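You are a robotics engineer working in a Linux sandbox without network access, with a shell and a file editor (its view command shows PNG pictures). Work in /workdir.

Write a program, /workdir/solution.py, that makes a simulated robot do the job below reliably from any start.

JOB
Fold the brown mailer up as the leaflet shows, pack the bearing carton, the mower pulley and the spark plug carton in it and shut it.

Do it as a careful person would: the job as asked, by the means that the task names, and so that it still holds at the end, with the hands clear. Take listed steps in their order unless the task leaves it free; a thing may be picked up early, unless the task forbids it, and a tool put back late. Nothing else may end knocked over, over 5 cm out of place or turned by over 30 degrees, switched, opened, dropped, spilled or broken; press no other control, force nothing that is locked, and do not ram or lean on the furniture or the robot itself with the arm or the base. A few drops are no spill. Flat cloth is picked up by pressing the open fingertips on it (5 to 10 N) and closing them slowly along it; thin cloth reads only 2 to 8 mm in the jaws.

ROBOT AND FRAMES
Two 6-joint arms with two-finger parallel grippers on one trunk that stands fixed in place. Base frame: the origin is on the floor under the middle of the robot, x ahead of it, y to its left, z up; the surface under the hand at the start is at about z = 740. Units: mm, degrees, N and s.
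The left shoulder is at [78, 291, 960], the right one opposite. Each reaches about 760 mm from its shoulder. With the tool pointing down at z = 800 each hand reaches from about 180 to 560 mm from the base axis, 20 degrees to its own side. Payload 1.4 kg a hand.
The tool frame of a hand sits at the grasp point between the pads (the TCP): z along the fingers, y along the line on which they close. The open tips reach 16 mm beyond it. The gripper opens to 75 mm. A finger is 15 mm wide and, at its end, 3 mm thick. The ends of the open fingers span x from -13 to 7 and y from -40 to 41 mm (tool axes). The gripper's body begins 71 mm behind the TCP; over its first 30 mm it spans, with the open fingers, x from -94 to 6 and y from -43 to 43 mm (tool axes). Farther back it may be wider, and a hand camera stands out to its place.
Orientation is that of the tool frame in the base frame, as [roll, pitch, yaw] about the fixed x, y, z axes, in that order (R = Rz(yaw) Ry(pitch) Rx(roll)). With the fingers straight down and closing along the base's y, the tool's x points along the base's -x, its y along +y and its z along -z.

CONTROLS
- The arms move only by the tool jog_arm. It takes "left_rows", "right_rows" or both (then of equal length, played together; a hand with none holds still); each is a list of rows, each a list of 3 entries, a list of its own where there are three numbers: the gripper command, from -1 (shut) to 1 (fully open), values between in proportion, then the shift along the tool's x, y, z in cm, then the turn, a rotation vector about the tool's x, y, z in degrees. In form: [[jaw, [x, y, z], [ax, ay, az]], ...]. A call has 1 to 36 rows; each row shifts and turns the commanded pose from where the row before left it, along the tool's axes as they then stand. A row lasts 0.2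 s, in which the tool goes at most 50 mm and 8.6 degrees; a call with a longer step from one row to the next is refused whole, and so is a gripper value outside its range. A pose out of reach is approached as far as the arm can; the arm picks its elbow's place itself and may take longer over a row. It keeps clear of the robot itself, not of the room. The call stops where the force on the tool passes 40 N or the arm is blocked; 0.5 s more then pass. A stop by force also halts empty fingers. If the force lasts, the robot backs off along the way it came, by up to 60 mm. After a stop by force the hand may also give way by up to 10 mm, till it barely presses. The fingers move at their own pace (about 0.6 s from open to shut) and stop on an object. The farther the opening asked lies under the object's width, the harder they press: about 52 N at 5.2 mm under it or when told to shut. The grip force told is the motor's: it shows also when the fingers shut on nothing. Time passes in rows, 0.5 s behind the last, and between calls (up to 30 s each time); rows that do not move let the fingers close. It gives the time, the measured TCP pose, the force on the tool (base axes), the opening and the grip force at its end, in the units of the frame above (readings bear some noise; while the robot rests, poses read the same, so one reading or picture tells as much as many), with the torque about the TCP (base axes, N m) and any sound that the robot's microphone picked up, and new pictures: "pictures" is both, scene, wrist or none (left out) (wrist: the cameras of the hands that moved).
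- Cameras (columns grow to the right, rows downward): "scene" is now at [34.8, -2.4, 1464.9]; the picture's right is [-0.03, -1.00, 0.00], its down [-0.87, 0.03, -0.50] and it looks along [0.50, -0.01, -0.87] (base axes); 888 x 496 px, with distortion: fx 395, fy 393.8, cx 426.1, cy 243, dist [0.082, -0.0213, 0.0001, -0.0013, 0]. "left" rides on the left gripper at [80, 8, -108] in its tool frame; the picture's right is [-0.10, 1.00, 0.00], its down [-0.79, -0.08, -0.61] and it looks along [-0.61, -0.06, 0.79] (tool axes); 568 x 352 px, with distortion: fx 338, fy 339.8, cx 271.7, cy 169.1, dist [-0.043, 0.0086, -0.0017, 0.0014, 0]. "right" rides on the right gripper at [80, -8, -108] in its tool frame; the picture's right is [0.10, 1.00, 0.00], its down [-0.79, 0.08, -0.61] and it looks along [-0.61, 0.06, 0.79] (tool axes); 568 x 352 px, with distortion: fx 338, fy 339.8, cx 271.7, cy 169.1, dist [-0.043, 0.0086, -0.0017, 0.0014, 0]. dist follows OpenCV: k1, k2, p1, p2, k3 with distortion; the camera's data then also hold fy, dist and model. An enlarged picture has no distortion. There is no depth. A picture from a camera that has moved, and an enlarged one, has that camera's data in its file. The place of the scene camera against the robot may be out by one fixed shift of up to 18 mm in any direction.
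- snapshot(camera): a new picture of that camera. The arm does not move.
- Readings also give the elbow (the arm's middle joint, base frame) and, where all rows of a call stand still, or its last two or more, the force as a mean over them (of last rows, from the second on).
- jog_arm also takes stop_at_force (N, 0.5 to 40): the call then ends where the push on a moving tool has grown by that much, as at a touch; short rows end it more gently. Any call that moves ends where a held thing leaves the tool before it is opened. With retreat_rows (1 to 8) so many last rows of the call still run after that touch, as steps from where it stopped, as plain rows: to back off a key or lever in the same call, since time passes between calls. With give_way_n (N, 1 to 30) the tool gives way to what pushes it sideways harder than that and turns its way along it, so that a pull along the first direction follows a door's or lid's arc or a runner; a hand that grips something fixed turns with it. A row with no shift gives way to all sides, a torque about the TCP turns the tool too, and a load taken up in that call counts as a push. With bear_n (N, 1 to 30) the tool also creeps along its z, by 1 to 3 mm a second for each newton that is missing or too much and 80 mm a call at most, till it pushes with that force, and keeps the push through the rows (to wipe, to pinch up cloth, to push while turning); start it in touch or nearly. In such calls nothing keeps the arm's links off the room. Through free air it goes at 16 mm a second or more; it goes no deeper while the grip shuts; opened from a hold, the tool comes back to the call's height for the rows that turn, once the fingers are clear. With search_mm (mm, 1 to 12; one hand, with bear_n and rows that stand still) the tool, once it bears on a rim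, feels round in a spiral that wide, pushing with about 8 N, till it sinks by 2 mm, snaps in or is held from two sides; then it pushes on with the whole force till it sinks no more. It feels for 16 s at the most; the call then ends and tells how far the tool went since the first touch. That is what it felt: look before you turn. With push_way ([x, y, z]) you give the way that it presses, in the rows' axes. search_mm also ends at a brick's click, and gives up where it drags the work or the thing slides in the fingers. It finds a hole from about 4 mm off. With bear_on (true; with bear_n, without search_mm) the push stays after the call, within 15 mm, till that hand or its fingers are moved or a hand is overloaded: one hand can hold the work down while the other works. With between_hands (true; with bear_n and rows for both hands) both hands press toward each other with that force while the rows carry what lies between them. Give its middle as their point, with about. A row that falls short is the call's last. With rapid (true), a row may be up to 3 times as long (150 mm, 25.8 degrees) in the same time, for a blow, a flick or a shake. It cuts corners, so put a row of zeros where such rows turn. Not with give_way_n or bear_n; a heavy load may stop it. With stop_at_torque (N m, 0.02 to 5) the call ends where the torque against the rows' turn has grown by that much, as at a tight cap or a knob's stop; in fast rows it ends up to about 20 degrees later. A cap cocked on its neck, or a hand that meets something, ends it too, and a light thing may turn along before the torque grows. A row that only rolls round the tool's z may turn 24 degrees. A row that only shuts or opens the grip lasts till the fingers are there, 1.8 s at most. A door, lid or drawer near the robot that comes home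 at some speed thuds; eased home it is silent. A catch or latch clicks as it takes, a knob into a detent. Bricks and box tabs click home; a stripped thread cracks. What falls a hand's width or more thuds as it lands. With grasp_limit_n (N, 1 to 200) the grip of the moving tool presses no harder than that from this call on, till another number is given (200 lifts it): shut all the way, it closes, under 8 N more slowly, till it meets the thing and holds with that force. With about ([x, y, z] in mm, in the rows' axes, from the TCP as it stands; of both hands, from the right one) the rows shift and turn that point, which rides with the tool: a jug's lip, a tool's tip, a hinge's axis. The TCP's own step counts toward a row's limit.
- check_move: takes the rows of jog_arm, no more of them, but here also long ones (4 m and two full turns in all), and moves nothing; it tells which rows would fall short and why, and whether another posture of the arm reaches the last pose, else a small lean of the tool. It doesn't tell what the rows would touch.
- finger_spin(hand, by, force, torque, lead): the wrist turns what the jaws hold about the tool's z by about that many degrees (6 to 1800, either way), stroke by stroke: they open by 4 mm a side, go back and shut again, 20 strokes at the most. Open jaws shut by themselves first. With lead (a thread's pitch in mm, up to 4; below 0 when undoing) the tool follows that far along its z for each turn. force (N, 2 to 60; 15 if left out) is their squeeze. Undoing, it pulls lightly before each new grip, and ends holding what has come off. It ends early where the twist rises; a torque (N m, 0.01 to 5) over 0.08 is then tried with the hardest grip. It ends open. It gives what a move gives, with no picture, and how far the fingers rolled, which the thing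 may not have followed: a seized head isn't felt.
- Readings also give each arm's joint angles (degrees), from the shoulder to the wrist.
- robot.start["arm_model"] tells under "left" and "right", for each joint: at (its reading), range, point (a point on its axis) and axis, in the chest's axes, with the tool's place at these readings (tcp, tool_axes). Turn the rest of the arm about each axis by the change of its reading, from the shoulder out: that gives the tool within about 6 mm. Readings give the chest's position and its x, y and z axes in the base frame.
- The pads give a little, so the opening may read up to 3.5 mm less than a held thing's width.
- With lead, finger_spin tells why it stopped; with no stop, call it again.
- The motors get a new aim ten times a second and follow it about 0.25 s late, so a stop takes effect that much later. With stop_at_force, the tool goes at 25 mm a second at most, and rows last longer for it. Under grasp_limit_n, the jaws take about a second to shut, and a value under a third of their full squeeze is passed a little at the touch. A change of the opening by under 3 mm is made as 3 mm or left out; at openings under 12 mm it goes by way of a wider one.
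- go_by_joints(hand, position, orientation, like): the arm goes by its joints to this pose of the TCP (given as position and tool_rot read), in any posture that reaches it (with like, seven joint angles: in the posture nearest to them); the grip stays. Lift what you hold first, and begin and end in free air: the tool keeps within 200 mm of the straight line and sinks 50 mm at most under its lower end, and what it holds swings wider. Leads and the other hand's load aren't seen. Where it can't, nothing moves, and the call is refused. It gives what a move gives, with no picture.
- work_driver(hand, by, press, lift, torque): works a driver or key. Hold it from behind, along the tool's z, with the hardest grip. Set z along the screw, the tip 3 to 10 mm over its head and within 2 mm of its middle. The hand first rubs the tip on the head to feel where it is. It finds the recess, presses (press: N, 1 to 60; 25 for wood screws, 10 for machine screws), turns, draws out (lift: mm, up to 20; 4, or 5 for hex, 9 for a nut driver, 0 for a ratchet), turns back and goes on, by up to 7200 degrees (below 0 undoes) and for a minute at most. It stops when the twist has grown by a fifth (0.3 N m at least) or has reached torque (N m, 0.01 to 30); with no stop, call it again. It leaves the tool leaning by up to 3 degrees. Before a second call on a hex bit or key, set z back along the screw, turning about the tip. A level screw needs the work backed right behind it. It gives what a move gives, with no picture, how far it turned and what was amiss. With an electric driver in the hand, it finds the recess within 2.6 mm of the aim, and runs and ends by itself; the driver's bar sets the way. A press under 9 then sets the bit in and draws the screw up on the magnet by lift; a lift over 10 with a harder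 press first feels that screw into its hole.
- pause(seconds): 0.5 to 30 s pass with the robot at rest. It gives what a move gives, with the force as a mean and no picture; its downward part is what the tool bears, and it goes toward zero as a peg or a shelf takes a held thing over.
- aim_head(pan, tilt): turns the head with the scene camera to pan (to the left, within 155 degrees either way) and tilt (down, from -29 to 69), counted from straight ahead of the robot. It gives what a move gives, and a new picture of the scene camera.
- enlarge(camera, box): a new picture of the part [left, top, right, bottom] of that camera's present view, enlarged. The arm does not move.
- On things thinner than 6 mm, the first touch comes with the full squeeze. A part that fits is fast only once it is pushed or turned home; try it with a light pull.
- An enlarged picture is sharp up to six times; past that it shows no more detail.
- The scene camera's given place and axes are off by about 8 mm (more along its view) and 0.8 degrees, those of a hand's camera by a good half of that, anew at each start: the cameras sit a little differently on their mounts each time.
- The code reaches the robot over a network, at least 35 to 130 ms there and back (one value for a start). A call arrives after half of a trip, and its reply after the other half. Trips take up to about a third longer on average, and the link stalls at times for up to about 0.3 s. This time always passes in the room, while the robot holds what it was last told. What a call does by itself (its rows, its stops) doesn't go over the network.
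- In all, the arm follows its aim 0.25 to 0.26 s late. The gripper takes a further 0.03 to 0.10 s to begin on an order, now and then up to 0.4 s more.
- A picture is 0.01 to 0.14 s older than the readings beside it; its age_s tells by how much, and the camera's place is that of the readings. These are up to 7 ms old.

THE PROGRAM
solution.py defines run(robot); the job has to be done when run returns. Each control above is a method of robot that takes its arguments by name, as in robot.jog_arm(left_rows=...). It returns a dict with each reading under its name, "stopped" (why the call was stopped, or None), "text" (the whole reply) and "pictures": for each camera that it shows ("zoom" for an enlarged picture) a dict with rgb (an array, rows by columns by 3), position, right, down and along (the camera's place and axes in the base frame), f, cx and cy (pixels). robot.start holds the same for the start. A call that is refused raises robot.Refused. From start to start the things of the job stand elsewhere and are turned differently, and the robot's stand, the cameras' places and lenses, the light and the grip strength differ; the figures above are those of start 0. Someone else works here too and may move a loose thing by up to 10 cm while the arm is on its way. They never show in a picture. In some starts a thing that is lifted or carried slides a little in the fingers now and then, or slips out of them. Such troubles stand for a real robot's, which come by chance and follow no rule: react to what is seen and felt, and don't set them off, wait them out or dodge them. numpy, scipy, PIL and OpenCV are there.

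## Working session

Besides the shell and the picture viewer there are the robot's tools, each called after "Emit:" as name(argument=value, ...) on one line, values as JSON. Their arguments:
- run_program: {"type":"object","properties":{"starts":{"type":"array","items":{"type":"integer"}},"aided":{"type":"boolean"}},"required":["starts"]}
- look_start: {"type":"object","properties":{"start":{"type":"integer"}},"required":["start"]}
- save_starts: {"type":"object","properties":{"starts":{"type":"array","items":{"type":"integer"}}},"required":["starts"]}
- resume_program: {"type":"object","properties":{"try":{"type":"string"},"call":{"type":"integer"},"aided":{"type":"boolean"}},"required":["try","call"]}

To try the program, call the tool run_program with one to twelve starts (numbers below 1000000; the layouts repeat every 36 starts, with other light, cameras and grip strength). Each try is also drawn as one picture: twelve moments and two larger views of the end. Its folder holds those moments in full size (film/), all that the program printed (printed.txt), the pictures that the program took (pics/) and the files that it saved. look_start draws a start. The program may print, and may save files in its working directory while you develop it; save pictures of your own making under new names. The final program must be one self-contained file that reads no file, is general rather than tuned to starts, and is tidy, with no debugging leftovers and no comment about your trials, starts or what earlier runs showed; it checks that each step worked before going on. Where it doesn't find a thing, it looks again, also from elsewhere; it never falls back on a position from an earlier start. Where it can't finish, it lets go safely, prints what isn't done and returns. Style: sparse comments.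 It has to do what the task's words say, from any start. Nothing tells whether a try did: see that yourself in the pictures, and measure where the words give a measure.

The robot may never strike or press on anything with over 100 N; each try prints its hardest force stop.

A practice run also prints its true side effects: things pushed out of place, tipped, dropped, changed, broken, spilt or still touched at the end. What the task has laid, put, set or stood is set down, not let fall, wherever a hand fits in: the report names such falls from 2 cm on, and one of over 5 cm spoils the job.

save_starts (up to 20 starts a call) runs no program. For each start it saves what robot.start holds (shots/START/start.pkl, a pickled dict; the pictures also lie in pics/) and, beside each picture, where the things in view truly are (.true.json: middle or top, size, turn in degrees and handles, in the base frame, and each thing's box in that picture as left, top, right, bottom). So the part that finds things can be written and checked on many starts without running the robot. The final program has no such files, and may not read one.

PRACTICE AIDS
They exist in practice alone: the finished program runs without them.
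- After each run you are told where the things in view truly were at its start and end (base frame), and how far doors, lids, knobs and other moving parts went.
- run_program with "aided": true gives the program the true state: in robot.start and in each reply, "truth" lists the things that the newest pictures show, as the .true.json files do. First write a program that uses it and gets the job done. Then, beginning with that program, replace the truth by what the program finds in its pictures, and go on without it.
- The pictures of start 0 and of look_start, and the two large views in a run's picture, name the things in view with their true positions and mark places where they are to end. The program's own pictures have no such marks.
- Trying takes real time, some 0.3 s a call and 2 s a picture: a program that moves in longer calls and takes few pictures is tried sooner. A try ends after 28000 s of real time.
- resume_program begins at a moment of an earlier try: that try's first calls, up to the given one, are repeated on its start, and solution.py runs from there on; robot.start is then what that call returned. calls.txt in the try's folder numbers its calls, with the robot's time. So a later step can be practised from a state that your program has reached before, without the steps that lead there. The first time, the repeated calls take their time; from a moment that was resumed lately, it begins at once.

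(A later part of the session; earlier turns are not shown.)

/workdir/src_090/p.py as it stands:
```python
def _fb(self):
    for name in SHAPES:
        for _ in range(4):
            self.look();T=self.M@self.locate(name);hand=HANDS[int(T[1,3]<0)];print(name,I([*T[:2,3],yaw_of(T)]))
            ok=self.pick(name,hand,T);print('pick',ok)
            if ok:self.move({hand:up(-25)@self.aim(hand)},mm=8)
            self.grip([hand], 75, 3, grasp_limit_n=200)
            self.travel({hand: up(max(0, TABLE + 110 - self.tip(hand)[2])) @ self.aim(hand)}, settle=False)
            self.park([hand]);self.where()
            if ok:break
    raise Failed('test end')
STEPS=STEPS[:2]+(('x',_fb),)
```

```bash
cd /workdir; sed -n 700,964p src/job.py; cat src/main.py src/all.py src/p.py src/dbg.py
```

```text
            self.draw_thing(name, things, lambda x, y: 5 * norm([x - 430, y - 380]))
            return False
        self.travel({hand: [grasp(T, turn, 130), grasp(T, turn, 15) @ back(70)]}, min(75, WIDTH[name] + 30))
        T = self.eye(hand, name, T)
        if T is None:
            return False
        turn += wrap((yaw_of(T) - turn) * 360 / ALIKE[name]) * ALIKE[name] / 360
        self.move({hand: grasp(T, turn, 35)}, mm=15)
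        self.move({hand: grasp(T, turn, 5)}, mm=8)
        self.grip([hand], rows=6, grasp_limit_n=12)
        self.note('got', hand[0])  #D
        self.pinched = self.tip(hand)[2]
        self.move({hand: grasp(T, turn, 30)}, mm=12)
        return self.gripping(name, hand)

    def put(self, name, hand, side):
        """Carries a thing in low, lifts it over the wall and sets it down."""
        first, height = 58 * side, self.pinched - TABLE + 3
        clear_of_chest = pose([max(0, 375 - self.tip(hand)[0]), 0, 0]) @ self.aim(hand)
        self.travel({hand: [clear_of_chest, self.at(hand, stowing(name, 230, -25, 35))]}, settle=False)
        if not self.gripping(name, hand):
            return
        self.look()
        way = [stowing(name, *p) for p in ((185, -25, 100), (first, -25, 100), (first, 4, 90))]
        if not self.travel(self.both(way, [hand])):
            return self.let_go()
        self.note('over', hand[0])  #D
        if self.gripping(name, hand):
            self.look(held=True)
            self.move(self.both([stowing(name, first, 4, height + 15)], [hand]), mm=15)
            self.move(self.both([stowing(name, first, 4, height + 4)], [hand]), mm=6)
            self.set_down(name, hand, side, height)

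    def set_down(self, name, hand, side, height):
        """Brings a thing along the floor into a close row with the others, which leaves room for the wings."""
        T = self.at(hand, stowing(name, 42 * side, 4, height + 4))
        self.move({hand: T}, mm=6)
        self.note('slid', hand[0])  #D
        self.move({hand: pose(capped((apply(T, TIP) - self.tip(hand)) * [1, 1, 0], 8) + 6 * DOWN) @ T}, mm=4)
        self.note('down', hand[0])  #D
        self.grip([hand], WIDTH[name] + 8)
        self.move(self.both([stowing(name, 42 * side, 4, 90), stowing(name, 42 * side, -25, 110)], [hand]), mm=20)

    def shift(self, name, hand, side, T):
        """Takes a thing anew that lies at T in the mailer, but not in its place."""
        u, v = T[0, 3] * (1 if hand == 'right' else -1), np.clip(T[1, 3], -20, 20)
        turn = wrap((yaw_of(T) - 90) * 360 / ALIKE[name]) * ALIKE[name] / 360

        def grasp(w):
            return self.M @ about(T[:3, 3], rz(np.clip(turn, -30, 30))) @ sided(hand, stowing(name, u, v, w))
        self.travel({hand: [self.at(hand, stowing(name, u, -25, 110)), grasp(90)]}, WIDTH[name] + 16)
        self.move({hand: grasp(9)}, mm=10)
        self.grip([hand], rows=6, grasp_limit_n=12)
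        self.note('again', hand[0])  #D
        self.set_down(name, hand, side, self.tip(hand)[2] - TABLE)

    def locate(self, name):
        """A thing's pose in the mailer's frame, be it in the mailer or on the table."""
        T, score = spot(self.sight, name, self.M @ up(3), [45, 85])
        print('  inside', name[0], '%.2f' % score)  #D
        return inv(self.M) @ (trace(self.sight, name, T) if score > 0.5 else self.find(name))

    def pack(self):
        """The spark plug carton goes in the middle, the others to either side of it."""
        shifts = dict.fromkeys(SHAPES, 0)
        for _ in range(16):
            self.look()
            taken = 0
            for name, (dots, _) in SHAPES.items():
                T = self.locate(name)
                inside = abs(T[0, 3]) < 100 and abs(T[1, 3]) < 65
                print('  at', name[0], I(T[:2, 3]), '%.0f' % np.abs(apply(T, dots)[:, 0]).max())  #D
                if not inside or np.abs(apply(T, dots)[:, 0]).max() > ROOM[name] and shifts[name] < 2:
                    break
                taken = 0 if name == SPARK else np.sign(T[0, 3])
            else:
                return
            hand = HANDS[int(T[0, 3] > 0)]
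            side = 0 if name == SPARK else -1 if taken == np.sign(T[0, 3]) else 1
            if inside:
                shifts[name] += 1
                self.shift(name, hand, abs(side), T)
            elif self.pick(name, hand, self.M @ T):
                self.put(name, hand, side)
            self.grip([hand], 75, 1, grasp_limit_n=200)
            self.travel({hand: up(max(0, TABLE + 110 - self.tip(hand)[2])) @ self.aim(hand)}, settle=False)
            self.park([hand])
            self.where()  #D
        raise Failed(f'the {name} could not be packed')

    # ------------------------------------------------------------ the lid

    def fold_flap(self):
        """The left hand holds the lid while the right one creases the flap, lightly, so that it will grip the front wall."""
        self.look('lid')
        wall = self.folds['back']

        def lid(a):
            return edgewise('lid', {'back': wall, 'lid': a}, 84, 178, 14)

        def flap(a):
            return edgewise('tuck', {**self.folds, 'tuck': a}, 40, 283, 42)
        self.pinch(['left'], lambda k: lid(self.folds['lid'] + k / 2), 30, 80, 'lid')
        self.note('lid', 'l')  #D
        self.move({'left': self.pushing('left', lid(-8), 3 * DOWN)}, deg=3)
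        self.folds['lid'] = -8
        self.look('lid', 'tuck')
        self.pinch(['right'], lambda k: flap(self.folds['tuck'] + k), 44, 62, 'tuck')
        self.note('flap', 'lr')  #D
        self.move(self.both([flap(a) for a in np.linspace(6, 104, 13)], ['right']))
        self.note('turned', 'lr')  #D
        self.wait(5)
        self.move(self.both([flap(a) for a in np.linspace(96, 54, 6)], ['right']))
        self.leave(['right'], 30, 70)
        self.park(['right'])
        self.move(self.both([lid(2)], ['left']), deg=3)
        self.leave(['left'], 30, 85)
        self.folds.update(lid=0, tuck=53)

    def crease_wings(self, hands, start):
        def wing(a):
            return edgewise('right wing', {**self.folds, 'right wing': a}, 122, 195, 14)
        self.pinch(hands, lambda k: wing(start + k - 3), 40, 45, 'lid')
        self.note('wings', 'lr')  #D
        if len(hands) == 2:
            self.M = on_table(400, 0, -90)
        self.move(self.both([wing(start + 6)], hands), mm=8, deg=2)
        self.move(self.both([wing(a) for a in np.linspace(start + 13, 98, 12)], hands))
        self.note('turned', 'lr')  #D
        self.wait(10)
        self.move(self.both([wing(a) for a in np.linspace(90, 54, 6)], hands))
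        self.leave(hands, 26, 50)
        self.move(self.both([pose(45 * OUTWARD) @ wing(54) @ back(50)], hands))
        self.folds.update({h + ' wing': 53 for h in hands})

    def forking(self, hand, a, push=0.0, down=0.0, clear=0.0):
        """Command and opening for one finger on a wing at angle a and the other behind the lid."""
        front = 3 + 32 * sind(a)
        jaws = np.interp(a, [103, 135], [54, front + 5])
        T = edgewise('lid', self.folds, 97 + 35 * cosd(a), 210, 28, w=front - jaws / 2) @ about(TIP, rz(180))
        return self.pushing(hand, T @ back(clear), [-push, push * np.interp(a, [85, 115], [0, 0.3]), -down]), jaws

    def squeeze_wings(self, hands, start):
        """Pushes wings in and squeezes them to the lid, bearing down so that the mailer does not slip aside."""
        def bracing(hand, push, down):
            return loaded(hand, self.pose(hand), self.M[:3, 0] * (push if hand == 'left' else -push) + down * DOWN), 0
        self.travel({h: [self.forking(h, start, clear=d)[0] for d in (80, 40)] for h in hands}, 54)
        self.note('beside', 'lr')  #D
        self.move({h: self.forking(h, start, 2)[0] for h in hands}, mm=8)
        steps = [(a, np.interp(a, [start, 95, 135, 170], [2, 7, 7, 2.5]), np.interp(a, [75, 100], [0, 3]))
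                 for a in np.linspace(start, 175, 26)]
        self.play({h: [self.forking(h, *step) if h in hands else bracing(h, *step[1:]) for step in steps] for h in HANDS})
        self.grip(hands)
        self.note('squeezed', 'lr')  #D

    def fold_wings(self):
        """Folds both wings flat against the lid, so that they will stay square to it. The hands keep their hold."""
        loose = HANDS
        for _ in range(7):
            self.look('lid', *[h + ' wing' for h in loose], held=len(loose) < 2)
            start = min(70, *(self.folds.get(h + ' wing', 0) for h in loose))
            if start < 35:
                self.crease_wings(loose, start)
                continue
            self.squeeze_wings(loose, start)
            loose = [h for h in HANDS if not self.holding([h], 4, 13)]
            if not loose:
                return
            self.move({h: self.pose(h) for h in HANDS})
            self.leave(loose, 66, 85)
        raise Failed('the wings could not be folded in')

    def lean_lid(self):
        """Both hands lower the lid till the wings are in the mailer; then the right one lets go."""
        self.M, paths = on_table(405, 0, -90), {h: [] for h in HANDS}
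        for a in np.linspace(self.folds['lid'], 36, 8):
            self.folds['lid'] = a
            for h in HANDS:
                paths[h].append(self.forking(h, 175, 0, 2.5)[0])
        self.move(paths, mm=12)
        self.folds.update({'left wing': 175, 'right wing': 102})
        self.wait(6)
        self.play({'right': [self.forking('right', a) for a in np.linspace(170, 90, 10)]})
        self.move({'right': [self.forking('right', 90, clear=45)[0], up(60) @ self.forking('right', 90, clear=60)[0]]}, mm=15)
        self.note('free', 'l')  #D

    def tuck_in(self):
        """The left hand lowers the lid while a finger of the right one bends the flap in behind the front wall."""
        self.look('lid', 'tuck')
        folds, held = dict(self.folds), self.pose('left')
        hinge = apply(held, TIP) - 73 * (self.M @ place('lid', folds))[:3, 1]

        def step(lid, a, force, clear=0.0):
            flap = self.M @ place('tuck', {**folds, 'lid': lid, 'tuck': a})
            point, push = apply(flap, [10, 303, 0]), flap[:3, 2] * force
            T = tool(point, self.M[:3, :3] @ [-0.3, 0.42, -0.9], self.M[:3, 0], 37.5) @ back(clear)
            U = about(hinge, rotv(self.M[:3, 0] * (lid - folds['lid']))) @ held
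            return {'right': (loaded('right', T, push, TIP + [0, 37.5, 0]), 75),
                    'left': (loaded('left', U, 3 * DOWN - push * [0.9, 0.9, 0.8], apply(inv(U), point)), 0)}

        def go(steps):
            self.play({h: [s[h] for s in steps] for h in HANDS})
        start = folds['tuck']
        self.move({'left': [step(a, start, 0)['left'][0] for a in np.linspace(folds['lid'], 52, 6)]})
        self.travel({'right': [up(50) @ step(54, start - 25, 0, 35)['right'][0], step(54, start - 25, 0, 15)['right'][0]]}, 75)
        self.note('ridge', 'lr')  #D
        go([step(54, start - k, 0, d) for k, d in ((25, 8), (21, 3), (14, 0), (7, 0))]
           + [step(54, a, np.interp(a, [start, 95], [1, 9])) for a in np.linspace(start, 110, 15)])
        self.note('bent', 'lr')  #D
        go([step(a, 110, 9) for a in np.linspace(54, 72, 12)])
        self.note('lowered', 'lr')  #D
        go([step(72, 110, f) for f in (7, 5, 3, 1, 0)] + [step(72, 85, 0, 10), step(72, 85, 0, 50)])
        self.folds.update(lid=71, tuck=100)
        self.note('in', 'lr')  #D

    def on_lid(self, hand, a, r, force, clear=0.0):
        """The command for a fingertip that presses on the lid at angle a, at r from its crease."""
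        T = finger(*apply(place('lid', {**self.folds, 'lid': a}), [35, 133.2 + r, 0]), 20, 5) @ back(clear)
        return self.pushing(hand, T, force * DOWN)

    def hand_over(self):
        """The right hand pins lid and box near the crease while the left one slips out from under its wing."""
        self.travel(self.both([finger(260, 0, 170, 20, 5)], ['right']), 0, settle=False)
        self.look('lid', held=True)
        start = self.folds['lid']
        if start < 56 or not self.holding(['left'], 4, 13):
            raise Failed('the lid did not come down')
        self.travel({'right': [self.on_lid('right', start, 50, 0, d) for d in (70, 20)]}, 0)
        self.move({'right': [self.on_lid('right', start, 50, f) for f in (0, 5, 10)]}, mm=7)
        self.note('on', 'lr')  #D
        held = self.pose('left')
        self.play({'left': [(held @ back(d), 16) for d in (0, 0, 0, *range(5, 90, 7))]})
        self.note('out', 'lr')  #D
        self.move({'right': self.on_lid('right', 82, 50, 12)}, mm=5)
        self.folds.update({'lid': 88, 'left wing': 100})
        self.note('held', 'r')  #D

    def press_lid(self):
        """The left hand presses the lid home near its front edge. Returns whether it came level with the walls."""
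        self.look('lid', held=True)
        start = self.folds['lid']
        self.travel({'left': [up(90) @ self.aim('left')] + [self.on_lid('left', start, 108, 0, d) for d in (70, 20)]}, 0)
        for force in (15, 22):
            self.move({'left': [self.on_lid('left', start, 108, 0), self.on_lid('left', 90, 108, force)]}, mm=6)
            self.note('pressed', 'lr')  #D
            level = self.tip('left')[2] - TABLE < 71
            if level:
                break
        self.move({h: [self.pose(h), up(70) @ self.pose(h)] for h in HANDS}, mm=10)
        self.park()
        self.folds.update({'lid': 90, 'tuck': 90, 'left wing': 90, 'right wing': 90})
        return level

    def shut_lid(self):
        self.lean_lid()
        self.tuck_in()
        self.hand_over()
        if not self.press_lid():
            raise Failed('something holds the lid ajar')
        self.look('lid')
        if self.folds['lid'] < 82:
            raise Failed('the lid sprang open')
        ahead = apply(self.M, np.linspace([-60, -84, 0], [60, -84, 0], 25))
        if sample(self.sight.card, self.sight.project(ahead)).mean() > 0.5:
            raise Failed('the flap stayed outside')


STEPS = (('finding the mailer', Job.calibrate), ('making room', Job.clear_table),
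         ('the back wall', Job.fold_back), ('the back ears', Job.turn_back_ears),
         ('the front wall', Job.fold_front), ('the front ears', Job.turn_front_ears),
         ('the right side', Job.fold_right), ('the left side', Job.fold_left), ('packing', Job.pack),
         ('the flap', Job.fold_flap), ('the wings', Job.fold_wings), ('shutting the lid', Job.shut_lid))


def run(robot):
    job = Job(robot)
    for i, (_, step) in enumerate(STEPS):
        try:
            step(job)
        except (Failed, robot.Refused) as trouble:
            job.let_go()
            print(f'Stopped: {trouble}. Not done:', ', '.join(name for name, _ in STEPS[i:]))
            return
    print('The mailer is folded, packed and shut.')

_print=print
def print(*a,**k):
    with open('log.txt','a') as f:_print(*a,**k,file=f)
def where(g):
    if TRUE:g.call('snapshot',camera='scene');print('  items',*[n.split()[0]+' '+I(apply(inv(true_pose()),TRUE[n]['centre'])) for n in SHAPES if n in TRUE])
Arms.where=where
def run(robot):
    import traceback
    g=resume(robot) if 'SAVED' in globals() else Job(robot)
    try:
        for i,(name,step) in enumerate(STEPS):
            if i<getattr(g,'stage',0):continue
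            if i>=globals().get('STOP',99):return _print('stopped before',name)
            g.stage=i;step(g);g.stage=i+1
            if i==0:gauge(g)
            g.note('== '+name)
        _print('DONE')
    except Failed as e:print('FAILED',e);_print('FAILED in',name,e);g.note('end')
    except Exception:print(traceback.format_exc());_print('CRASH in',name);g.note('end')
    finally:
        if TRUE:print('final',{short(k):round(v) for k,v in true_folds().items()});g.where()
def _fb(self):
    self.note('begin')
    for name in SHAPES:
        for _ in range(2):
            self.look();T=self.M@self.locate(name);hand=HANDS[int(T[1,3]<0)];print(name,I([*T[:2,3],yaw_of(T)]))
            ok=self.pick(name,hand,T);print('pick',ok,I(self.angles(hand)))
            if ok:self.move({hand:up(-25)@self.aim(hand)},mm=8)
            self.grip([hand], 75, 3, grasp_limit_n=200)
            self.travel({hand: up(max(0, TABLE + 110 - self.tip(hand)[2])) @ self.aim(hand)}, settle=False)
            self.park([hand]);self.where()
            if ok:break
    raise Failed('test end')
STEPS=STEPS[:2]+(('x',_fb),)
import pickle
np.set_printoptions(precision=1,suppress=True,linewidth=200)
LOG=[];LAST={};TRUE={}
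NM={'front wall':'front','back wall':'back','lid':'lid','tuck flap':'tuck'}
for _s in HANDS:NM.update({_s+' front ear':_s+' front ear',_s+' back ear':_s+' back ear',_s+' lid wing':_s+' wing',_s+' outer wall':_s+' outer',_s+' wall top':_s+' top',_s+' inner wall':_s+' inner'})
_call=Arms.call
def _logged(s,name,**k):
    r=_call(s,name,**k)
    x=[l for l in r['text'].split('\n') if l and not l.startswith(('left_','right_','clock','chest','head pan','stops so far')) and 'cx and cy' not in l and 'joints allow' not in l and l!='taken' and name not in('enlarge','aim_head')]
    if x:print(' >>',' | '.join(x).replace('out of reach, approached as far as the arm can','OOR').replace('; the commanded pose is now the measured one','').replace(' (1 is at the shoulder)','')[:130])
    for t in r.get('truth',[]):TRUE[t['name'].replace('brown mailer ','')]=t
    LOG.append(dict(name=name,clock=s.reply['clock'],pose={h:s.pose(h) for h in HANDS},width={h:s.width(h) for h in HANDS},truth=dict(TRUE),M=getattr(s,'M',None),folds=dict(getattr(s,'folds',{}))))
    return r
Arms.call=_logged
def true_pose():
    m=TRUE['brown mailer'];return on_table(*m['centre'][:2],m['yaw'])
def true_folds():return {NM[n]:t['now'] for n,t in TRUE.items() if n in NM}
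def short(n):return ''.join(w[0] for w in n.split()) if ' ' in n else n
def I(a):return ','.join('%.0f'%x for x in a).replace('-0','0')
def note(s,tag,hands='',shot=True):
    aided=bool(TRUE)
    if shot and aided:s.call('snapshot',camera='scene')
    o='%s #%d %.0fs'%(tag,len(LOG)+N0,s.reply['clock']);M=s.M
    if aided:
        m=TRUE['brown mailer'];D=inv(M)@GAUGE[0]@true_pose();o+=' (%s/%d)'%(I([*D[:2,3],m['centre'][2]-741,yaw_of(D)]),m['tilt'])
    for h in HANDS:
        if h[0] in hands:o+=' %s[%s e%s w%.0f]'%(h[0].upper(),I(apply(inv(M),s.tip(h))),I(M[:3,:3].T@apply(s.pose(h)-s.aim(h),TIP)),s.width(h))
    for n,a in sorted(true_folds().items()):
        if abs(LAST.get(n,0)-a)>=2.5:LAST[n]=a;o+=' %s=%.0f'%(short(n),a)
    print(o);STATES[len(LOG)+N0]=s.reply['clock'],pickle.dumps({k:v for k,v in s.__dict__.items() if k not in('robot','reply','wide','sight')})
    pickle.dump((LOG,STATES),open('log.pkl','wb'))
GAUGE=[np.eye(4)]
def gauge(s):
    if TRUE:s.call('snapshot',camera='scene');GAUGE[0]=s.gauge=s.M@inv(true_pose())
def seen(s,M,folds,share,free=()):
    if 'brown mailer' not in TRUE:return print('  saw',I([*M[:2,3],yaw_of(M)]),'%.2f'%share,*['%s=%.0f'%(short(n),folds[n]) for n in free])
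    D=inv(GAUGE[0]@true_pose())@M;F=true_folds()
    print('  saw',I([*M[:2,3],yaw_of(M)]),'e'+I([*D[:2,3],yaw_of(D)]),'%.2f'%share,*['%s=%.0f/%.0f'%(short(n),folds[n],F.get(n,-99)) for n in free])
def resume(robot):
    global N0
    import zlib
    r=robot.pause(seconds=.5);robot.start.update({k:v for k,v in r.items() if k!='clock'});g=Job(robot);N0,S=SAVED[min(SAVED,key=lambda c:abs(c-robot.start['clock']))];N0+=1
    g.__dict__.update(pickle.loads(zlib.decompress(S)));GAUGE[0]=getattr(g,'gauge',np.eye(4));g.n0=N0-1;g.trim={h:t if len(t)==3 else np.zeros(3) for h,t in g.trim.items()}
    g.wide=View(g.call('snapshot',camera='scene')['pictures']['scene']);return g
STATES={};N0=0
Arms.note=note;Arms.seen=seen
```

```bash
cd /workdir; cat src/core.py
```

```text
"""Fold the roll-end mailer, pack three things in it and shut it."""
import re

import cv2
import numpy as np
from scipy.optimize import least_squares
from scipy.spatial.transform import Rotation

HANDS = ('left', 'right')
TABLE = 740.0
TIP = np.array([2.0, 0.0, 16.0])


class Failed(Exception):
    pass


# ---------------------------------------------------------------- geometry

def sind(a):
    return np.sin(np.radians(a))


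def cosd(a):
    return np.cos(np.radians(a))


def wrap(a):
    return (a + 180) % 360 - 180


def norm(v):
    return float(np.linalg.norm(v))


def capped(v, limit):
    return v * min(1.0, limit / max(norm(v), 1e-9))


def rotv(v):
    return cv2.Rodrigues(np.radians(np.asarray(v, float)))[0]


def rvec(R):
    return np.degrees(Rotation.from_matrix(R).as_rotvec())


def rx(a):
    return rotv([a, 0, 0])


def ry(a):
    return rotv([0, a, 0])


def rz(a):
    return rotv([0, 0, a])


def pose(p, R=np.eye(3)):
    T = np.eye(4)
    T[:3, :3], T[:3, 3] = R, p
    return T


def inv(T):
    return pose(-T[:3, :3].T @ T[:3, 3], T[:3, :3].T)


def apply(T, p):
    return np.asarray(p, float) @ T[:3, :3].T + T[:3, 3]


def about(p, R):
    return pose(p - R @ np.asarray(p, float), R)


def up(z):
    return pose([0, 0, z])


def back(d):
    return pose([0, 0, -d])


def nudge(x):
    return pose(x[:3], rotv(x[3:6]))


def lerp(A, B, t):
    return pose(A[:3, 3] + t * (B[:3, 3] - A[:3, 3]), A[:3, :3] @ rotv(t * rvec(A[:3, :3].T @ B[:3, :3])))


def gap(A, B):
    return norm(B[:3, 3] - A[:3, 3]), norm(rvec(A[:3, :3].T @ B[:3, :3]))


def on_table(x, y, yaw):
    return pose([x, y, TABLE], rz(yaw))


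def yaw_of(T):
    return float(np.degrees(np.arctan2(T[1, 0], T[0, 0])))


def tool(tip, along, camera, offset=0.0):
    """Tool pose that has its fingertips (or a point beside them) at tip."""
    z = np.asarray(along, float) / norm(along)
    x = camera - z * (z @ camera)
    x /= norm(x)
    R = np.c_[x, np.cross(z, x), z]
    return pose(tip - R @ (TIP + [0, offset, 0]), R)


def sided(hand, T):
    """Poses are written for the right hand and mirrored for the left."""
    return T if hand == 'right' else np.diag([-1.0, 1, 1, 1]) @ T @ np.diag([1.0, -1, 1, 1])


def other(hand):
    return 'left' if hand == 'right' else 'right'


# ---------------------------------------------------------------- arm model

LOW = np.array([-145, -85, 25, -85, 9, -114.0])
HIGH = np.array([170, 115, 172, 85, 171, 114.0])
STIFFNESS = np.radians([80, 80, 80, 10, 10, 10.0]) * 1000
FLANGE = np.array([[0, 0, 1], [0, 1, 0], [-1, 0, 0.0]])
FOREARM = np.hypot(245, 60)
HULL = np.array([[x, y, z] for z in (-70, -100) for x in (-94, 6) for y in (-45, 45)]
                + [[100, 0, -102], [100, 0, -134], [-90, 0, -166], [2, 0, -166]], float)


def forward(hand, q):
    s = 1 if hand == 'left' else -1
    R = rz(-s * q[0])
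    p = np.array([60, 300 * s, 960.0]) + R @ [20, 0, 0]
    for turn, link in ((q[1], [0, 0, 264]), (q[2] - 90, [245, 0, 60]), (q[3], [74, 0, 0])):
        R = R @ ry(turn)
        p = p + R @ link
    R = R @ rz(s * (q[4] - 90)) @ rx(-s * q[5])
    return pose(p + R @ [166.3, 0, -44], R @ FLANGE)


def joints(hand, T):
    s = 1 if hand == 'left' else -1
    d = apply(T, [-44, 0, -166.3]) - [60, 300 * s, 960]
    heading = np.degrees(np.arctan2(d[1], d[0]))
    N = rz(-heading) @ T[:3, :3] @ FLANGE.T
    yaw = np.degrees(np.arcsin(np.clip(N[1, 0], -1, 1)))
    pitch = (np.degrees(np.arctan2(-N[2, 0], N[0, 0])) + 120) % 360 - 120
    N = (ry(pitch) @ rz(yaw)).T @ N
    c = rz(-heading) @ d - [20, 0, 0] - ry(pitch) @ [74, 0, 0]
    bend = np.arccos(np.clip((c[0] ** 2 + c[2] ** 2 - 264 ** 2 - FOREARM ** 2) / (528 * FOREARM), -1, 1))
    q1 = np.degrees(np.arctan2(c[0], c[2]) - np.arctan2(FOREARM * np.sin(bend), 264 + FOREARM * np.cos(bend)))
    q2 = np.degrees(bend + np.arctan2(60, 245))
    return np.array([-s * heading, q1, q2, pitch - q1 - q2 + 90, 90 + s * yaw,
                     -s * np.degrees(np.arctan2(N[2, 1], N[1, 1]))])


def margin(hand, T):
    q = joints(hand, T)
    return float(min((q - LOW).min(), (HIGH - q).min()))


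def ease(hand, T):
    """The least of what the joints have left, in degrees, and of the room to chest and table, in mm."""
    x, y, z = apply(T, HULL).T
    return min(margin(hand, T), np.max([x - 165, np.abs(y) - 440, z - 905], 0).min(), z.min() - TABLE - 12)


def sag(q):
    """Degrees by which the gears give under the arm's own weight."""
    wrist = 1.5 * cosd(q[1] + q[2] + q[3] - 90)
    elbow = wrist + 4.9 * cosd(q[1] + q[2] - 104)
    return np.array([0, 0.07 * (elbow + 8.5 * sind(q[1])), 0.09 * elbow, 0.45 * wrist, 0, 0])


def nearest(hand, T, last=None, shift=0.0):
    """Joint angles that come nearest to T within the limits and without a leap from last."""
    q, low, high = joints(hand, T), LOW + shift, HIGH + shift
    if (q > low).all() and (q < high).all() and (last is None or np.abs(q - last).max() < 25):
        return q
    start = np.clip(q if last is None else last, low + 0.1, high - 0.1)

    def miss(q):
        U = forward(hand, q)
        return np.r_[apply(U - T, TIP), 0.8 * rvec(U[:3, :3].T @ T[:3, :3]), 0.15 * (q - start)]
    return least_squares(miss, start, bounds=(low, high), max_nfev=20).x


def loaded(hand, T, force, at=TIP):
    """The command under which the soft arm stands at T while it exerts force."""
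    q = nearest(hand, T)
    U = forward(hand, q)
    lever = np.array([apply(forward(hand, q + d) - U, at) for d in np.eye(6) * 0.01]) * np.degrees(100)
    return forward(hand, q + lever @ force / STIFFNESS) @ inv(U) @ T


# ---------------------------------------------------------------- motion

class Arms:
    """Plays paths of (true pose, opening in mm), allowing for the joints' offsets and lag."""

    def __init__(self, robot):
        self.robot, self.reply = robot, dict(robot.start)
        self.zero = {h: np.zeros(6) for h in HANDS}
        self.trim = {h: np.zeros(3) for h in HANDS}
        self.sent = {h: (self.angles(h), self.reading(h)) for h in HANDS}
        self.jaws = {h: self.width(h) for h in HANDS}
        self.clicks = 0

    def reading(self, hand):
        turn = Rotation.from_euler('xyz', self.reply[hand + '_tool_rot'], degrees=True)
        return pose(self.reply[hand + '_position'], turn.as_matrix())

    def angles(self, hand):
        return np.delete(self.reply[hand + '_joint angles'], 2)

    def width(self, hand):
        return self.reply[hand + '_grip_width']

    def true(self, hand, q):
        return q + self.zero[hand] + sag(q)

    def pose(self, hand):
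        return forward(hand, self.true(hand, self.angles(hand)))

    def tip(self, hand):
        return apply(self.pose(hand), TIP)

    def wanted(self, hand):
        return self.true(hand, self.sent[hand][0])

    def aim(self, hand):
        return pose(-self.trim[hand]) @ forward(hand, self.wanted(hand))

    def call(self, name, **args):
        reply = getattr(self.robot, name)(**args)
        self.reply.update(reply)
        self.clicks += sum(line.count('click') for line in reply['text'].split('\n') if line.startswith('heard'))
        return reply

    def wait(self, seconds):
        self.call('pause', seconds=seconds)

    def drive(self, steps, **options):
        """Runs steps of {hand: (joint command, opening)}. Returns False if it could not go all the way."""
        setbacks = 0
        while steps and setbacks < 6:
            batch, passed, last = [], [], {h: self.sent[h][0] for h in HANDS}
            for i, step in enumerate(steps):
                if len(batch) >= 36 or step.keys() != steps[0].keys():
                    break
                gaps = [gap(forward(h, last[h]), forward(h, q)) for h, (q, _) in step.items()]
                n = int(max(max(d / 44, a / 8) for d, a in gaps)) + 1
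                for k in range(1, n + 1):
                    batch.append({h: (last[h] + (q - last[h]) * k / n, jaws) for h, (q, jaws) in step.items()})
                    passed.append(i + (k == n))
                last.update({h: q for h, (q, _) in step.items()})
            batch, sent = batch[:36], [dict(self.sent)]
            rows = {h + '_rows': [] for h in batch[0]}
            for step in batch:
                sent.append({**sent[-1], **{h: (q, forward(h, q)) for h, (q, _) in step.items()}})
                for h, (_, self.jaws[h]) in step.items():
                    D = inv(sent[-2][h][1]) @ sent[-1][h][1]
                    rows[h + '_rows'].append([float(np.clip(self.jaws[h] / 37.5 - 1, -1, 1)),
                                              capped(D[:3, 3] / 10, 4.99).tolist(), capped(rvec(D[:3, :3]), 8.59).tolist()])
            reply = self.call('jog_arm', **rows, **options)
            done, self.sent = len(batch), sent[-1]
            short = re.search(r'can: rows? (\d+)', reply['text'])
            if reply['stopped']:
                held = {h: (self.sent[h][0], self.jaws[h]) for h in HANDS}
                self.sent = {h: (self.angles(h), self.reading(h)) for h in HANDS}
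                row = re.search(r'row (\d+)', reply['stopped'])
                if 'left the tool' not in reply['stopped'] or not row:
                    return False
                steps, setbacks = steps[([0] + passed)[int(row[1]) - 1]:], setbacks + 1
                steps, done = [{**held, **steps[0]}] + steps[1:], 0
            elif short:
                done, setbacks = int(short[1]), setbacks + 1
                self.sent = {h: sent[done - (h + ' hand out of reach' in reply['text'])][h] for h in HANDS}
                done = min(done + 2, len(batch))
            steps = steps[([0] + passed)[done]:]
        return not steps

    def play(self, paths, **options):
        count, steps, last = max(map(len, paths.values())), [], {h: self.wanted(h) for h in paths}
        for i in range(count):
            steps.append({})
            for h, path in paths.items():
                T, jaws = path[min(i, len(path) - 1)]
                q = last[h] = nearest(h, pose(self.trim[h]) @ T, last[h], self.zero[h])
                steps[-1][h] = q - self.zero[h] - sag(q - self.zero[h]), jaws
        return self.drive(steps, **options)

    def line(self, hand, goals, jaws=None, mm=35, deg=7):
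        A, path = self.aim(hand), []
        for B in goals if isinstance(goals, list) else [goals]:
            d, a = gap(A, B)
            n = int(max(d / mm, a / deg)) + 1
            path += [(lerp(A, B, (i + 1) / n), self.jaws[hand] if jaws is None else jaws) for i in range(n)]
            A = B
        return path

    def move(self, goals, jaws=None, mm=35, deg=7, **options):
        return self.play({h: self.line(h, T, jaws, mm, deg) for h, T in goals.items()}, **options)

    def travel(self, goals, jaws=None, settle=True, **options):
        """Through free air: the tips go straight, the wrist turns the way that its joints allow."""
        paths = {}
        for h, stops in goals.items():
            A, qa, paths[h] = self.aim(h), self.wanted(h), []
            self.trim[h] = np.zeros(3)
            for B in stops if isinstance(stops, list) else [stops]:
                qb = nearest(h, B, None, self.zero[h])
                B = forward(h, qb)
                n = int(max(gap(A, B)[0] / 38, norm((qb - qa)[3:]) / 7.5)) + 1
                for t in np.linspace(0, 1, n + 1)[1:]:
                    R = forward(h, qa + t * (qb - qa))[:3, :3]
                    tip = apply(A + t * (B - A), TIP)
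                    paths[h].append((pose(tip - R @ TIP, R), self.jaws[h] if jaws is None else jaws))
                A, qa = B, qb
        done = self.play(paths, **options)
        if done and settle:
            self.settle(goals)
        return done

    def settle(self, hands):
        """Takes out the lag of hands that rest in free air; later paths keep the correction."""
        for _ in range(2):
            paths = {}
            for h in hands:
                T = self.aim(h)
                lag = apply(T, TIP) - self.tip(h)
                if norm(lag) > 1.5:
                    self.trim[h] = capped(self.trim[h] + 0.8 * lag, 14)
                    paths[h] = [(T, self.jaws[h])]
            if paths:
                self.play(paths)

    def grip(self, hands, jaws=0.0, rows=3, **options):
        return self.drive([{h: (self.sent[h][0], jaws) for h in hands}] * rows, **options)
```

```bash
cd /workdir; cat src/card.py src/see.py; cat dev/st.py dev/lib.py dev/ed.py
```

```text
# ---------------------------------------------------------------- the mailer
# Its frame: u to the right, v towards the lid, w up, from the middle of its floor.

def both_sides(half):
    return half + [(-u, v) for u, v in half[::-1]]


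def panels():
    """name: (parent, point on the crease, axis of the crease, outline on the flat blank)"""
    ear = [(105, 70), (163, 70), (167.3, 74.4), (167.3, 115.5), (142, 129.3), (105, 132)]
    wing = [(97, 136.3), (106.5, 137.6), (115, 141.6), (124.6, 148.9), (136.8, 162.4), (147, 177.2),
            (154.6, 191.4), (154.6, 235.5), (97, 256)]
    inner = [(182.1, -64), (247.3, -60.7), (247.3, -50), (250.5, -47), (250.5, -23), (247.3, -20.5),
             (247.3, 20.5), (250.5, 23), (250.5, 47), (247.3, 50), (247.3, 60.7), (182.1, 64)]
    out = {
        'floor': (None, None, None, both_sides([(108.2, -66.5), (108.2, 66.5)])),
        'front': ('floor', (0, -66.5), (-1, 0),
                  both_sides([(3, -122.5), (8, -126), (11, -133.2), (105, -133.2), (105, -66.5)])),
        'back': ('floor', (0, 66.5), (1, 0), both_sides([(105, 66.5), (105, 133.2)])),
        'lid': ('back', (0, 133.2), (1, 0), both_sides([(97, 133.2), (97, 263)])),
        'tuck': ('lid', (0, 263), (1, 0),
                 both_sides([(92.3, 263), (92.3, 301), (90.5, 310), (86, 316.5), (79, 321), (70, 322.7)]))}
    for hand, s in zip(HANDS, (-1, 1)):
        for name, parent, crease, outline in (
                ('front ear', 'front', 105, [(u, -v) for u, v in ear]),
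                ('back ear', 'back', 105, ear),
                ('wing', 'lid', 97, wing),
                ('outer', 'floor', 108.2, [(108.2, -67.5), (175.3, -67.5), (175.3, 67.5), (108.2, 67.5)]),
                ('top', hand + ' outer', 175.3, [(175.3, -64.3), (182.1, -64), (182.1, 64), (175.3, 64.3)]),
                ('inner', hand + ' top', 182.1, inner)):
            out[f'{hand} {name}'] = (parent, (s * crease, 0), (0, -s), [(s * u, v) for u, v in outline])
    return out


PANELS = panels()


def on_blank(p):
    return any(cv2.pointPolygonTest(np.float32(panel[3]), (p[0], p[1]), True) > -1.5 for panel in PANELS.values())


def place(name, folds):
    """Takes points of a panel from the flat blank to the folded mailer."""
    parent, point, axis, _ = PANELS[name]
    if parent is None:
        return np.eye(4)
    return place(parent, folds) @ about([*point, 1.5], rotv(np.array([*axis, 0]) * folds.get(name, 0)))
# ---------------------------------------------------------------- sight

CELL = 4.0
GRID = np.stack(np.meshgrid(np.arange(0, 1000, CELL), np.arange(-800, 800, CELL), indexing='ij'), -1)


def ramp(x, low, high):
    return np.clip((x - low) / (high - low), 0, 1)


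def sample(image, pixels):
    flat = pixels.reshape(-1, 2).astype(np.float32)
    flat = np.r_[flat, np.zeros((256 - len(flat) % 256, 2), np.float32)].reshape(-1, 256, 2)
    return cv2.remap(image, flat, None, cv2.INTER_LINEAR).ravel()[:pixels.size // 2].reshape(pixels.shape[:-1])


class View:
    """A picture without distortion, its camera, and what each pixel looks like."""

    def __init__(self, picture):
        axes = np.c_[picture['right'], picture['down'], picture['along']]
        self.pose = pose(picture['position'], Rotation.from_matrix(axes).as_matrix())
        self.focus = np.array([picture['f'], picture.get('fy', picture['f'])])
        self.centre = np.array([picture['cx'], picture['cy']])
        K = np.diag([*self.focus, 1.0])
        K[:2, 2] = self.centre
        self.rgb = cv2.undistort(picture['rgb'], K, np.array(picture.get('dist', np.zeros(5)), float))
        r, g, b = cv2.split(np.log(cv2.GaussianBlur(self.rgb.astype(np.float32), (0, 0), 0.7) + 8))
        # Colours are told by how they differ from the green table's, whatever the light.
        green, hue = (np.abs(g - b - 0.24) < 0.21) & (r - g < 0.18) & (g > 3.9), r - 1.5 * g + 0.5 * b
        usual = [-0.07, 0.19, 4.8]
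        if green.sum() > 2000:
            green &= hue < np.percentile(hue[green], 10) + 0.08
            usual = [np.median(c[green]) for c in (r - g, g - b, g)]
        red, yellow, light = r - g - usual[0], g - b - usual[1], g - usual[2]
        self.light = light
        self.golden = ramp(yellow - red, 0.25, 0.4) * ramp(light, -1.2, -0.8)
        self.blue = ramp(yellow, -0.3, -0.45)
        self.pale = np.maximum(ramp(yellow - 0.3 * red, -0.08, -0.14) * ramp(light, -0.8, -0.4),
                               ramp(light, 0.4, 0.55) * ramp(yellow, 0.0, -0.05))
        self.table = ramp(red, 0.2, 0.06) * ramp(yellow, -0.2, -0.1) * ramp(light, -1.7, -1.3) * (1 - self.golden)
        self.card = (ramp(red, 0.06, 0.2) * ramp(yellow - np.maximum(0, 0.6 * red - 0.15), -0.04, 0.05)
                     * ramp(yellow - red, 0.35, 0.25) * ramp(light, -1.4, -1.0))
        self.behind = np.maximum(self.table, ramp(light, 0.2, 0.35) * ramp(yellow, 0.06, 0.0))

    def showing(self, name):
        """How much each pixel looks like the named thing, and like what lies round it."""
        near_blue = cv2.dilate(cv2.blur(self.blue, (3, 3)), np.ones((int(self.focus[0] / 20),) * 2))
        own = {SPARK: self.golden, BEARING: np.maximum(self.blue, self.pale * near_blue),
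               PULLEY: self.pale * (1 - near_blue)}[name]
        return own, np.maximum(self.table, self.card) * (1 - own)

    def project(self, points, camera=None):
        p = apply(inv(self.pose if camera is None else camera), points)
        return p[..., :2] / np.maximum(p[..., 2:], 15) * self.focus + self.centre

    def from_above(self, image):
        return sample(image, self.project(np.dstack([GRID, np.full(GRID.shape[:2], TABLE)])))

    def cast(self, points):
        """Where points seem to lie on the table, in cells of the grid."""
        eye = self.pose[:3, 3]
        return ((eye + (points - eye) * (TABLE - eye[2]) / (points[:, 2:] - eye[2]))[:, :2] - GRID[0, 0])[:, ::-1] / CELL


def dotted(outline, step=5.0):
    corners = np.array(outline, float)
    return np.concatenate([np.linspace(a, b, int(norm(b - a) / step) + 2)[:-1]
                           for a, b in zip(corners, np.roll(corners, -1, 0))])


def slab(outline, heights, step=5.0):
    dots = dotted(outline, step)
    return np.array([np.c_[dots, np.full(len(dots), w)] for w in heights])


RIMS = {name: slab(panel[3], (0.0, 3.0)) for name, panel in PANELS.items()}
CUTS = np.cumsum([len(ring) for rings in RIMS.values() for ring in rings])[:-1]


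def prism(outline, height):
    rings = slab(outline, np.linspace(0, height, 5), 2.5)
    return rings.reshape(-1, 3), np.arange(1, 5) * rings.shape[1]


def oblong(a, b):
    return [(-a, -b), (a, -b), (a, b), (-a, b)]


SPARK, BEARING, PULLEY = 'spark plug carton', 'bearing carton', 'mower pulley'
SHAPES = {SPARK: prism(oblong(42, 15), 18), BEARING: prism(oblong(27, 27), 16),
          PULLEY: prism([(27 * cosd(a), 27 * sind(a)) for a in range(0, 360, 15)], 16)}
ALIKE = {SPARK: 180, BEARING: 90, PULLEY: 10}


def rims(folds):
    """Dots round both faces of all panels, in the mailer's frame."""
    return np.concatenate([apply(place(name, folds), rings).reshape(-1, 3) for name, rings in RIMS.items()])


def shadow(dots, cuts, shape):
    mask = np.zeros(shape, np.uint8)
    for ring in np.split(np.int32(np.clip(dots, -5000, 5000) * 8), cuts):
        cv2.fillPoly(mask, [ring], 1, shift=3)
    return mask


def stencil(dots, cuts, band):
    """+1 inside the outline and -1 in a band round it, and the cell of its corner."""
    corner = np.floor(dots.min(0)) - band - 1
    mask = shadow(dots - corner, cuts, tuple(np.int32(dots.max(0) - corner)[::-1] + band + 2))
    wide = cv2.dilate(mask, cv2.getStructuringElement(cv2.MORPH_ELLIPSE, (2 * band + 1,) * 2))
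    return np.float32(2.0 * mask - wide), corner


def search(view, above, dots, cuts, start, turns, reach, band=5):
    """The pose near start at which the outline of dots covers most of a map, and how well (up to 1)."""
    best = start, -1.0
    for turn in turns:
        T = start @ pose([0, 0, 0], rz(turn))
        kernel, corner = stencil(view.cast(apply(T, dots)), cuts, band)
        score = cv2.filter2D(above, -1, kernel, anchor=(0, 0), borderType=cv2.BORDER_CONSTANT) / np.abs(kernel).sum()
        shift = GRID - GRID[0, 0] - corner[::-1] * CELL
        score[(np.abs(shift) > reach).any(-1)] = -1
        cell = np.unravel_index(score.argmax(), score.shape)
        if score[cell] > best[1]:
            best = pose([*shift[cell], 0]) @ T, float(score[cell])
    return best


def match(inner, outer, dots, cuts, reach):
    """Pairs dots on the drawn outline with edges from inner to outer: (which, normals, places, dots in sight)."""
    mask = np.float32(shadow(dots, cuts, inner.shape))
    way = np.concatenate([np.roll(ring, -1, 0) - np.roll(ring, 1, 0) for ring in np.split(dots, cuts)])
    normal = way[:, ::-1] * [1, -1] / (np.linalg.norm(way, axis=1, keepdims=True) + 1e-6)
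    side = sample(mask, dots - 1.6 * normal) - sample(mask, dots + 1.6 * normal)
    normal *= np.sign(side)[:, None]
    framed = (dots > 4).all(1) & (dots < np.array(mask.shape[::-1]) - 5).all(1)
    index = np.flatnonzero((np.abs(side) > 0.75) & framed & (sample(mask, dots + 5 * normal) < 0.1))
    steps = np.arange(-reach - 5, reach + 5.1, 0.5)
    line = dots[index, None] + steps[:, None] * normal[index, None]
    a, b = sample(inner, line).cumsum(1), sample(outer, line).cumsum(1)
    score = (a[:, 10:-10] - a[:, :-20] + b[:, 20:] - b[:, 10:-10]) / 20
    best = np.argmax(score - 0.15 * np.abs(steps[10:-10]) / reach, 1)
    good = (score[np.arange(len(index)), best] > 0.68) & (best > 0) & (best < score.shape[1] - 1)
    places = (dots[index] * normal[index]).sum(1) + steps[10 + best] + 0.25
    in_sight = (a + b)[:, -1] > 0.6 * len(steps)
    return index[good], normal[index][good], places[good], (good | in_sight).sum()


def align(images, draw, cuts, spread, reaches=(24, 16, 10, 6, 4, 3)):
    """The x for which draw(x), dots for each (inner, outer) image, lies on the edges, and the share that does."""
    spread = np.asarray(spread, float)
    x = np.zeros(len(spread))
    for reach in reaches:
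        pairs = [match(*image, dots, cuts, reach) for image, dots in zip(images, draw(x))]

        def miss(x):
            return np.concatenate([(dots[i] * n).sum(1) - p for dots, (i, n, p, _) in zip(draw(x), pairs)])
        first = miss(x)
        J = np.array([(miss(x + d) - first) / 0.1 for d in np.eye(len(x)) * 0.1]).T
        step = np.zeros(len(x))
        for soft in reach / np.array([1, 2, 3, 3, 3]):
            weight = 0.1 / (1 + ((first + J @ step) / soft) ** 2) ** 2 / max(soft / 2, 1)
            step = -np.linalg.solve(J.T * weight @ J + np.diag(spread ** -2), J.T * weight @ first + x / spread ** 2)
        x = x + step
    return x, (np.abs(miss(x)) < 2).sum() / max(len(draw(x)[0]) / 20, sum(p[3] for p in pairs))


def unfold(view, M, folds, creases):
    """Tries each crease through its range for the outline that covers most card and least else."""
    image = cv2.blur(view.card - view.behind, (3, 3))[1::3, 1::3]

    def cover(angles):
        return (image * shadow(view.project(apply(M, rims(angles))) / 3, CUTS, image.shape)).sum()
    for name in creases:
        options = [{**folds, name: a} for a in range(-20, 150, 8)]
        best = max(options, key=cover)
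        folds = best if cover(best) > 1.01 * cover(folds) else folds
    return folds


def fluted(view, M, angles):
    """The angle at which the front wall's cut edge lies best on the dashes of the flutes, and how clear they are."""
    line = np.linspace([-95, -133.2, 1.5], [95, -133.2, 1.5], 190)
    pixels = view.project(np.array([apply(M @ place('front', {'front': a}), line) for a in angles]))
    light, card = sample(view.light, pixels), sample(cv2.blur(view.card, (5, 5)), pixels) > 0.25
    dashes = np.minimum(np.abs(light[:, 3:] - light[:, :-3]), 0.5) * card[:, 3:] * card[:, :-3]
    score = cv2.GaussianBlur(dashes.mean(1)[:, None], (1, 0), 0, sigmaY=1.5)
    return float(angles[score.argmax()]), float(score.max())


def spot(view, name, near=None, reach=130):
    """The likeliest pose of a thing, anywhere or near a pose, and how well it fits."""
    own, around = map(view.from_above, view.showing(name))
    if name == PULLEY and near is None:
        # The leaflet and the robot are as pale as the pulley, but much larger.
        disc = cv2.getStructuringElement(cv2.MORPH_ELLIPSE, (25, 25))
        own *= 1 - cv2.morphologyEx(np.uint8(view.from_above(view.table) - own < 0.5), cv2.MORPH_OPEN, disc)
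    start, reach = (on_table(440, 0, 0), [330, 600]) if near is None else (near, reach)
    return search(view, own - around, *SHAPES[name], start, range(0, ALIKE[name], 10), reach, 3)


def trace(view, name, T):
    """A thing's pose, made to fit its edges."""
    dots, cuts = SHAPES[name]

    def moved(x):
        return T @ pose([*x[:2], 0], rz(x[2]))
    x, _ = align([view.showing(name)], lambda x: [view.project(apply(moved(x), dots))], cuts,
                 [10, 10, 10], np.array([8, 6, 4, 3]) * max(1, view.focus[0] / 900))
    return moved(x)


def fingertips(views):
    """Pixels of the two open fingertips, which stay dark in all of a hand's pictures."""
    _, labels, stats, _ = cv2.connectedComponentsWithStats(np.uint8(np.max([v.rgb.max(2) for v in views], 0) < 100))
    dark, middle, tips = (stats[:, 4] > 3000)[labels] & (labels > 0), int(views[0].centre[0]), []
    for left in (middle - 135, middle + 30):
        rows, columns = np.nonzero(dark[70:, left:left + 105])
        if not len(rows):
            raise Failed('the hand cameras do not show the fingers')
        top = rows < rows.min() + 3
        tips.append([left + columns[top].mean(), 68.5 + rows[top].mean()])
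    return np.array(tips)


def calibrate(scene, shots, M):
    """Fits the flat blank's pose, the scene camera, and each hand's camera and joint offsets to all pictures.

    shots[hand] lists (view, joint readings, tool reading).
    """
    ends, flat, mounts = np.array([[3.3, -39.3, 16], [3.3, 39.3, 16]]), rims({}), {}
    for h in HANDS:
        views = [s[0] for s in shots[h]]
        nominal = inv(shots[h][0][2]) @ views[0].pose
        nominal[:3, 3] = np.mean([(inv(T) @ v.pose)[:3, 3] for v, _, T in shots[h]], 0)
        tips = fingertips(views)
        fit = least_squares(lambda x: (views[0].project(ends, nominal @ pose(x)) - tips).ravel(), np.zeros(3))
        mounts[h] = nominal @ pose(fit.x)

    def unpack(x):
        hands = {h: (y[:6], pose(y[6:9]) @ about(TIP, rotv(y[9:])) @ mounts[h]) for h, y in zip(HANDS, x[9:].reshape(2, 12))}
        return M @ pose([*x[:2], 0], rz(x[2])), nudge(x[3:9]), hands

    def draw(x):
        blank, fix, hands = unpack(x)
        dots = apply(blank, flat)
        return [scene.project(dots, scene.pose @ fix)] + [
            v.project(dots, forward(h, q + hands[h][0] + sag(q)) @ hands[h][1]) for h in HANDS for v, q, _ in shots[h]]
    views = [scene] + [s[0] for h in HANDS for s in shots[h]]
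    spread = [30, 30, 3, 12, 12, 16, 0.8, 0.8, 0.8] + 2 * [1, 1, 1.2, 3, 3, 4, 0.4, 0.4, 0.4, 0.5, 0.5, 0.5]
    x, share = align([(v.card, v.behind) for v in views], draw, CUTS, spread, (50, 40, 30, 20, 12, 8, 5, 4))
    return *unpack(x), share
# st.py RUN:CALL ... -> src/r.py (states for resumes, told apart by the clock)
import pickle,sys,zlib
S={}
for a in sys.argv[1:]:
    r,n=a.split(':');LOG,ST=pickle.load(open(f'/workdir/runs/{r}/log.pkl','rb'));n=int(n)
    S[ST[n][0] if isinstance(ST[n],tuple) else LOG[n-1]['clock']]=(n,zlib.compress(ST[n][1] if isinstance(ST[n],tuple) else ST[n]))
open('/workdir/src/r.py','w').write(f'SAVED={S!r}\n')
import pickle,sys,json
for f in('core','card','see','job'):exec(open(f'/workdir/src/{f}.py').read())
np.set_printoptions(precision=1,suppress=True,linewidth=200)
def cal(s,run='055'):
    shots,am,TRUE=pickle.load(open(f'/workdir/runs/{run}_start{s}/cal.pkl','rb'))
    for n,p,r in shots:p['rgb']=cv2.imdecode(p['rgb'],1)
    return shots,am,TRUE
def pic(f):
    p=json.load(open(f+'.json'));p['rgb']=cv2.imread(f+'.png')[:,:,::-1].copy();return p
def over(v,rings,c=(255,0,255)):
    im=v.rgb.copy()
    for r in rings:
        for p in r:
            if 0<=p[0]<im.shape[1]-1 and 0<=p[1]<im.shape[0]-1:im[int(p[1]+.5),int(p[0]+.5)]=c
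    return im
def sheet(ims,cols,w=None,name='m'):
    h0,w0=ims[0].shape[:2];w=w or w0;ims=[cv2.resize(i,(w,h0*w//w0),interpolation=cv2.INTER_AREA if w<w0 else cv2.INTER_CUBIC) for i in ims]
    while len(ims)%cols:ims.append(np.zeros_like(ims[0]))
    cv2.imwrite(f'/workdir/pics/{name}.png',np.vstack([np.hstack(ims[i:i+cols]) for i in range(0,len(ims),cols)])[:,:,::-1])
def reading(r,h):return pose(r[h+'_position'],Rotation.from_euler('xyz',r[h+'_tool_rot'],degrees=True).as_matrix())
class Ed:
    def __init__(s,f):s.f='/workdir/src/'+f;s.s=open(s.f).read()
    def rep(s,a,b,n=1):
        assert s.s.count(a)==n,(a,s.s.count(a));s.s=s.s.replace(a,b);return s
    def cut(s,a,b,new):
        assert s.s.count(a)==1,(a,s.s.count(a));i=s.s.index(a);j=s.s.index(b,i+1) if b else len(s.s);s.s=s.s[:i]+new+s.s[j:];return s
    def save(s):open(s.f,'w').write(s.s)
```

```bash
cd /workdir; ls runs | tail -20; ls runs/090_start22 | head; grep -n "things\|eye\|pick\|spark\|items" runs/091_start20/log.txt | head -60; cat runs/090_start22/printed.txt
```

```text
085_start90
086_start120
087_start120
088_start120
089_start120
090_start20
090_start21
090_start22
090_start23
090_start24
090_start25
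090_start26
090_start27
090_start28
090_start29
090_start30
090_start31
091_start20
091_start22
091_start31
calls.txt
film
film.png
pics
printed.txt
solution.py
6:  things 548,449 418,501 633,-74
7:  eye m -1,-1 0.54
11:  things 548,449 418,502 548,-462
17:spark plug carton 548,449,103
24:  eye s -2,-2 0.84
25:pick False -14,42,82,29,93,-2
26:  items spark -265,121,9 bearing -331,-24,8 mower 615,213,8
31:spark plug carton 556,420,99
38:  eye s -1,0 0.86
39:pick False -14,42,81,32,92,-2
40:  items spark -265,118,9 bearing -331,-24,8 mower 615,213,8
45:  eye b -2,2 0.67
47:pick True -29,39,100,28,93,2
48:  items spark -265,118,9 bearing -331,-26,8 mower 615,213,8
53:  eye m 1,-5 0.74
55:pick True -19,62,54,50,84,-16
56:  items spark -265,118,9 bearing -331,-26,8 mower 618,216,8
60:  items spark -265,118,9 bearing -331,-26,8 mower 618,216,8
Stopped: the spark plug carton could not be packed. Not done: packing, the flap, the wings, shutting the lid
```

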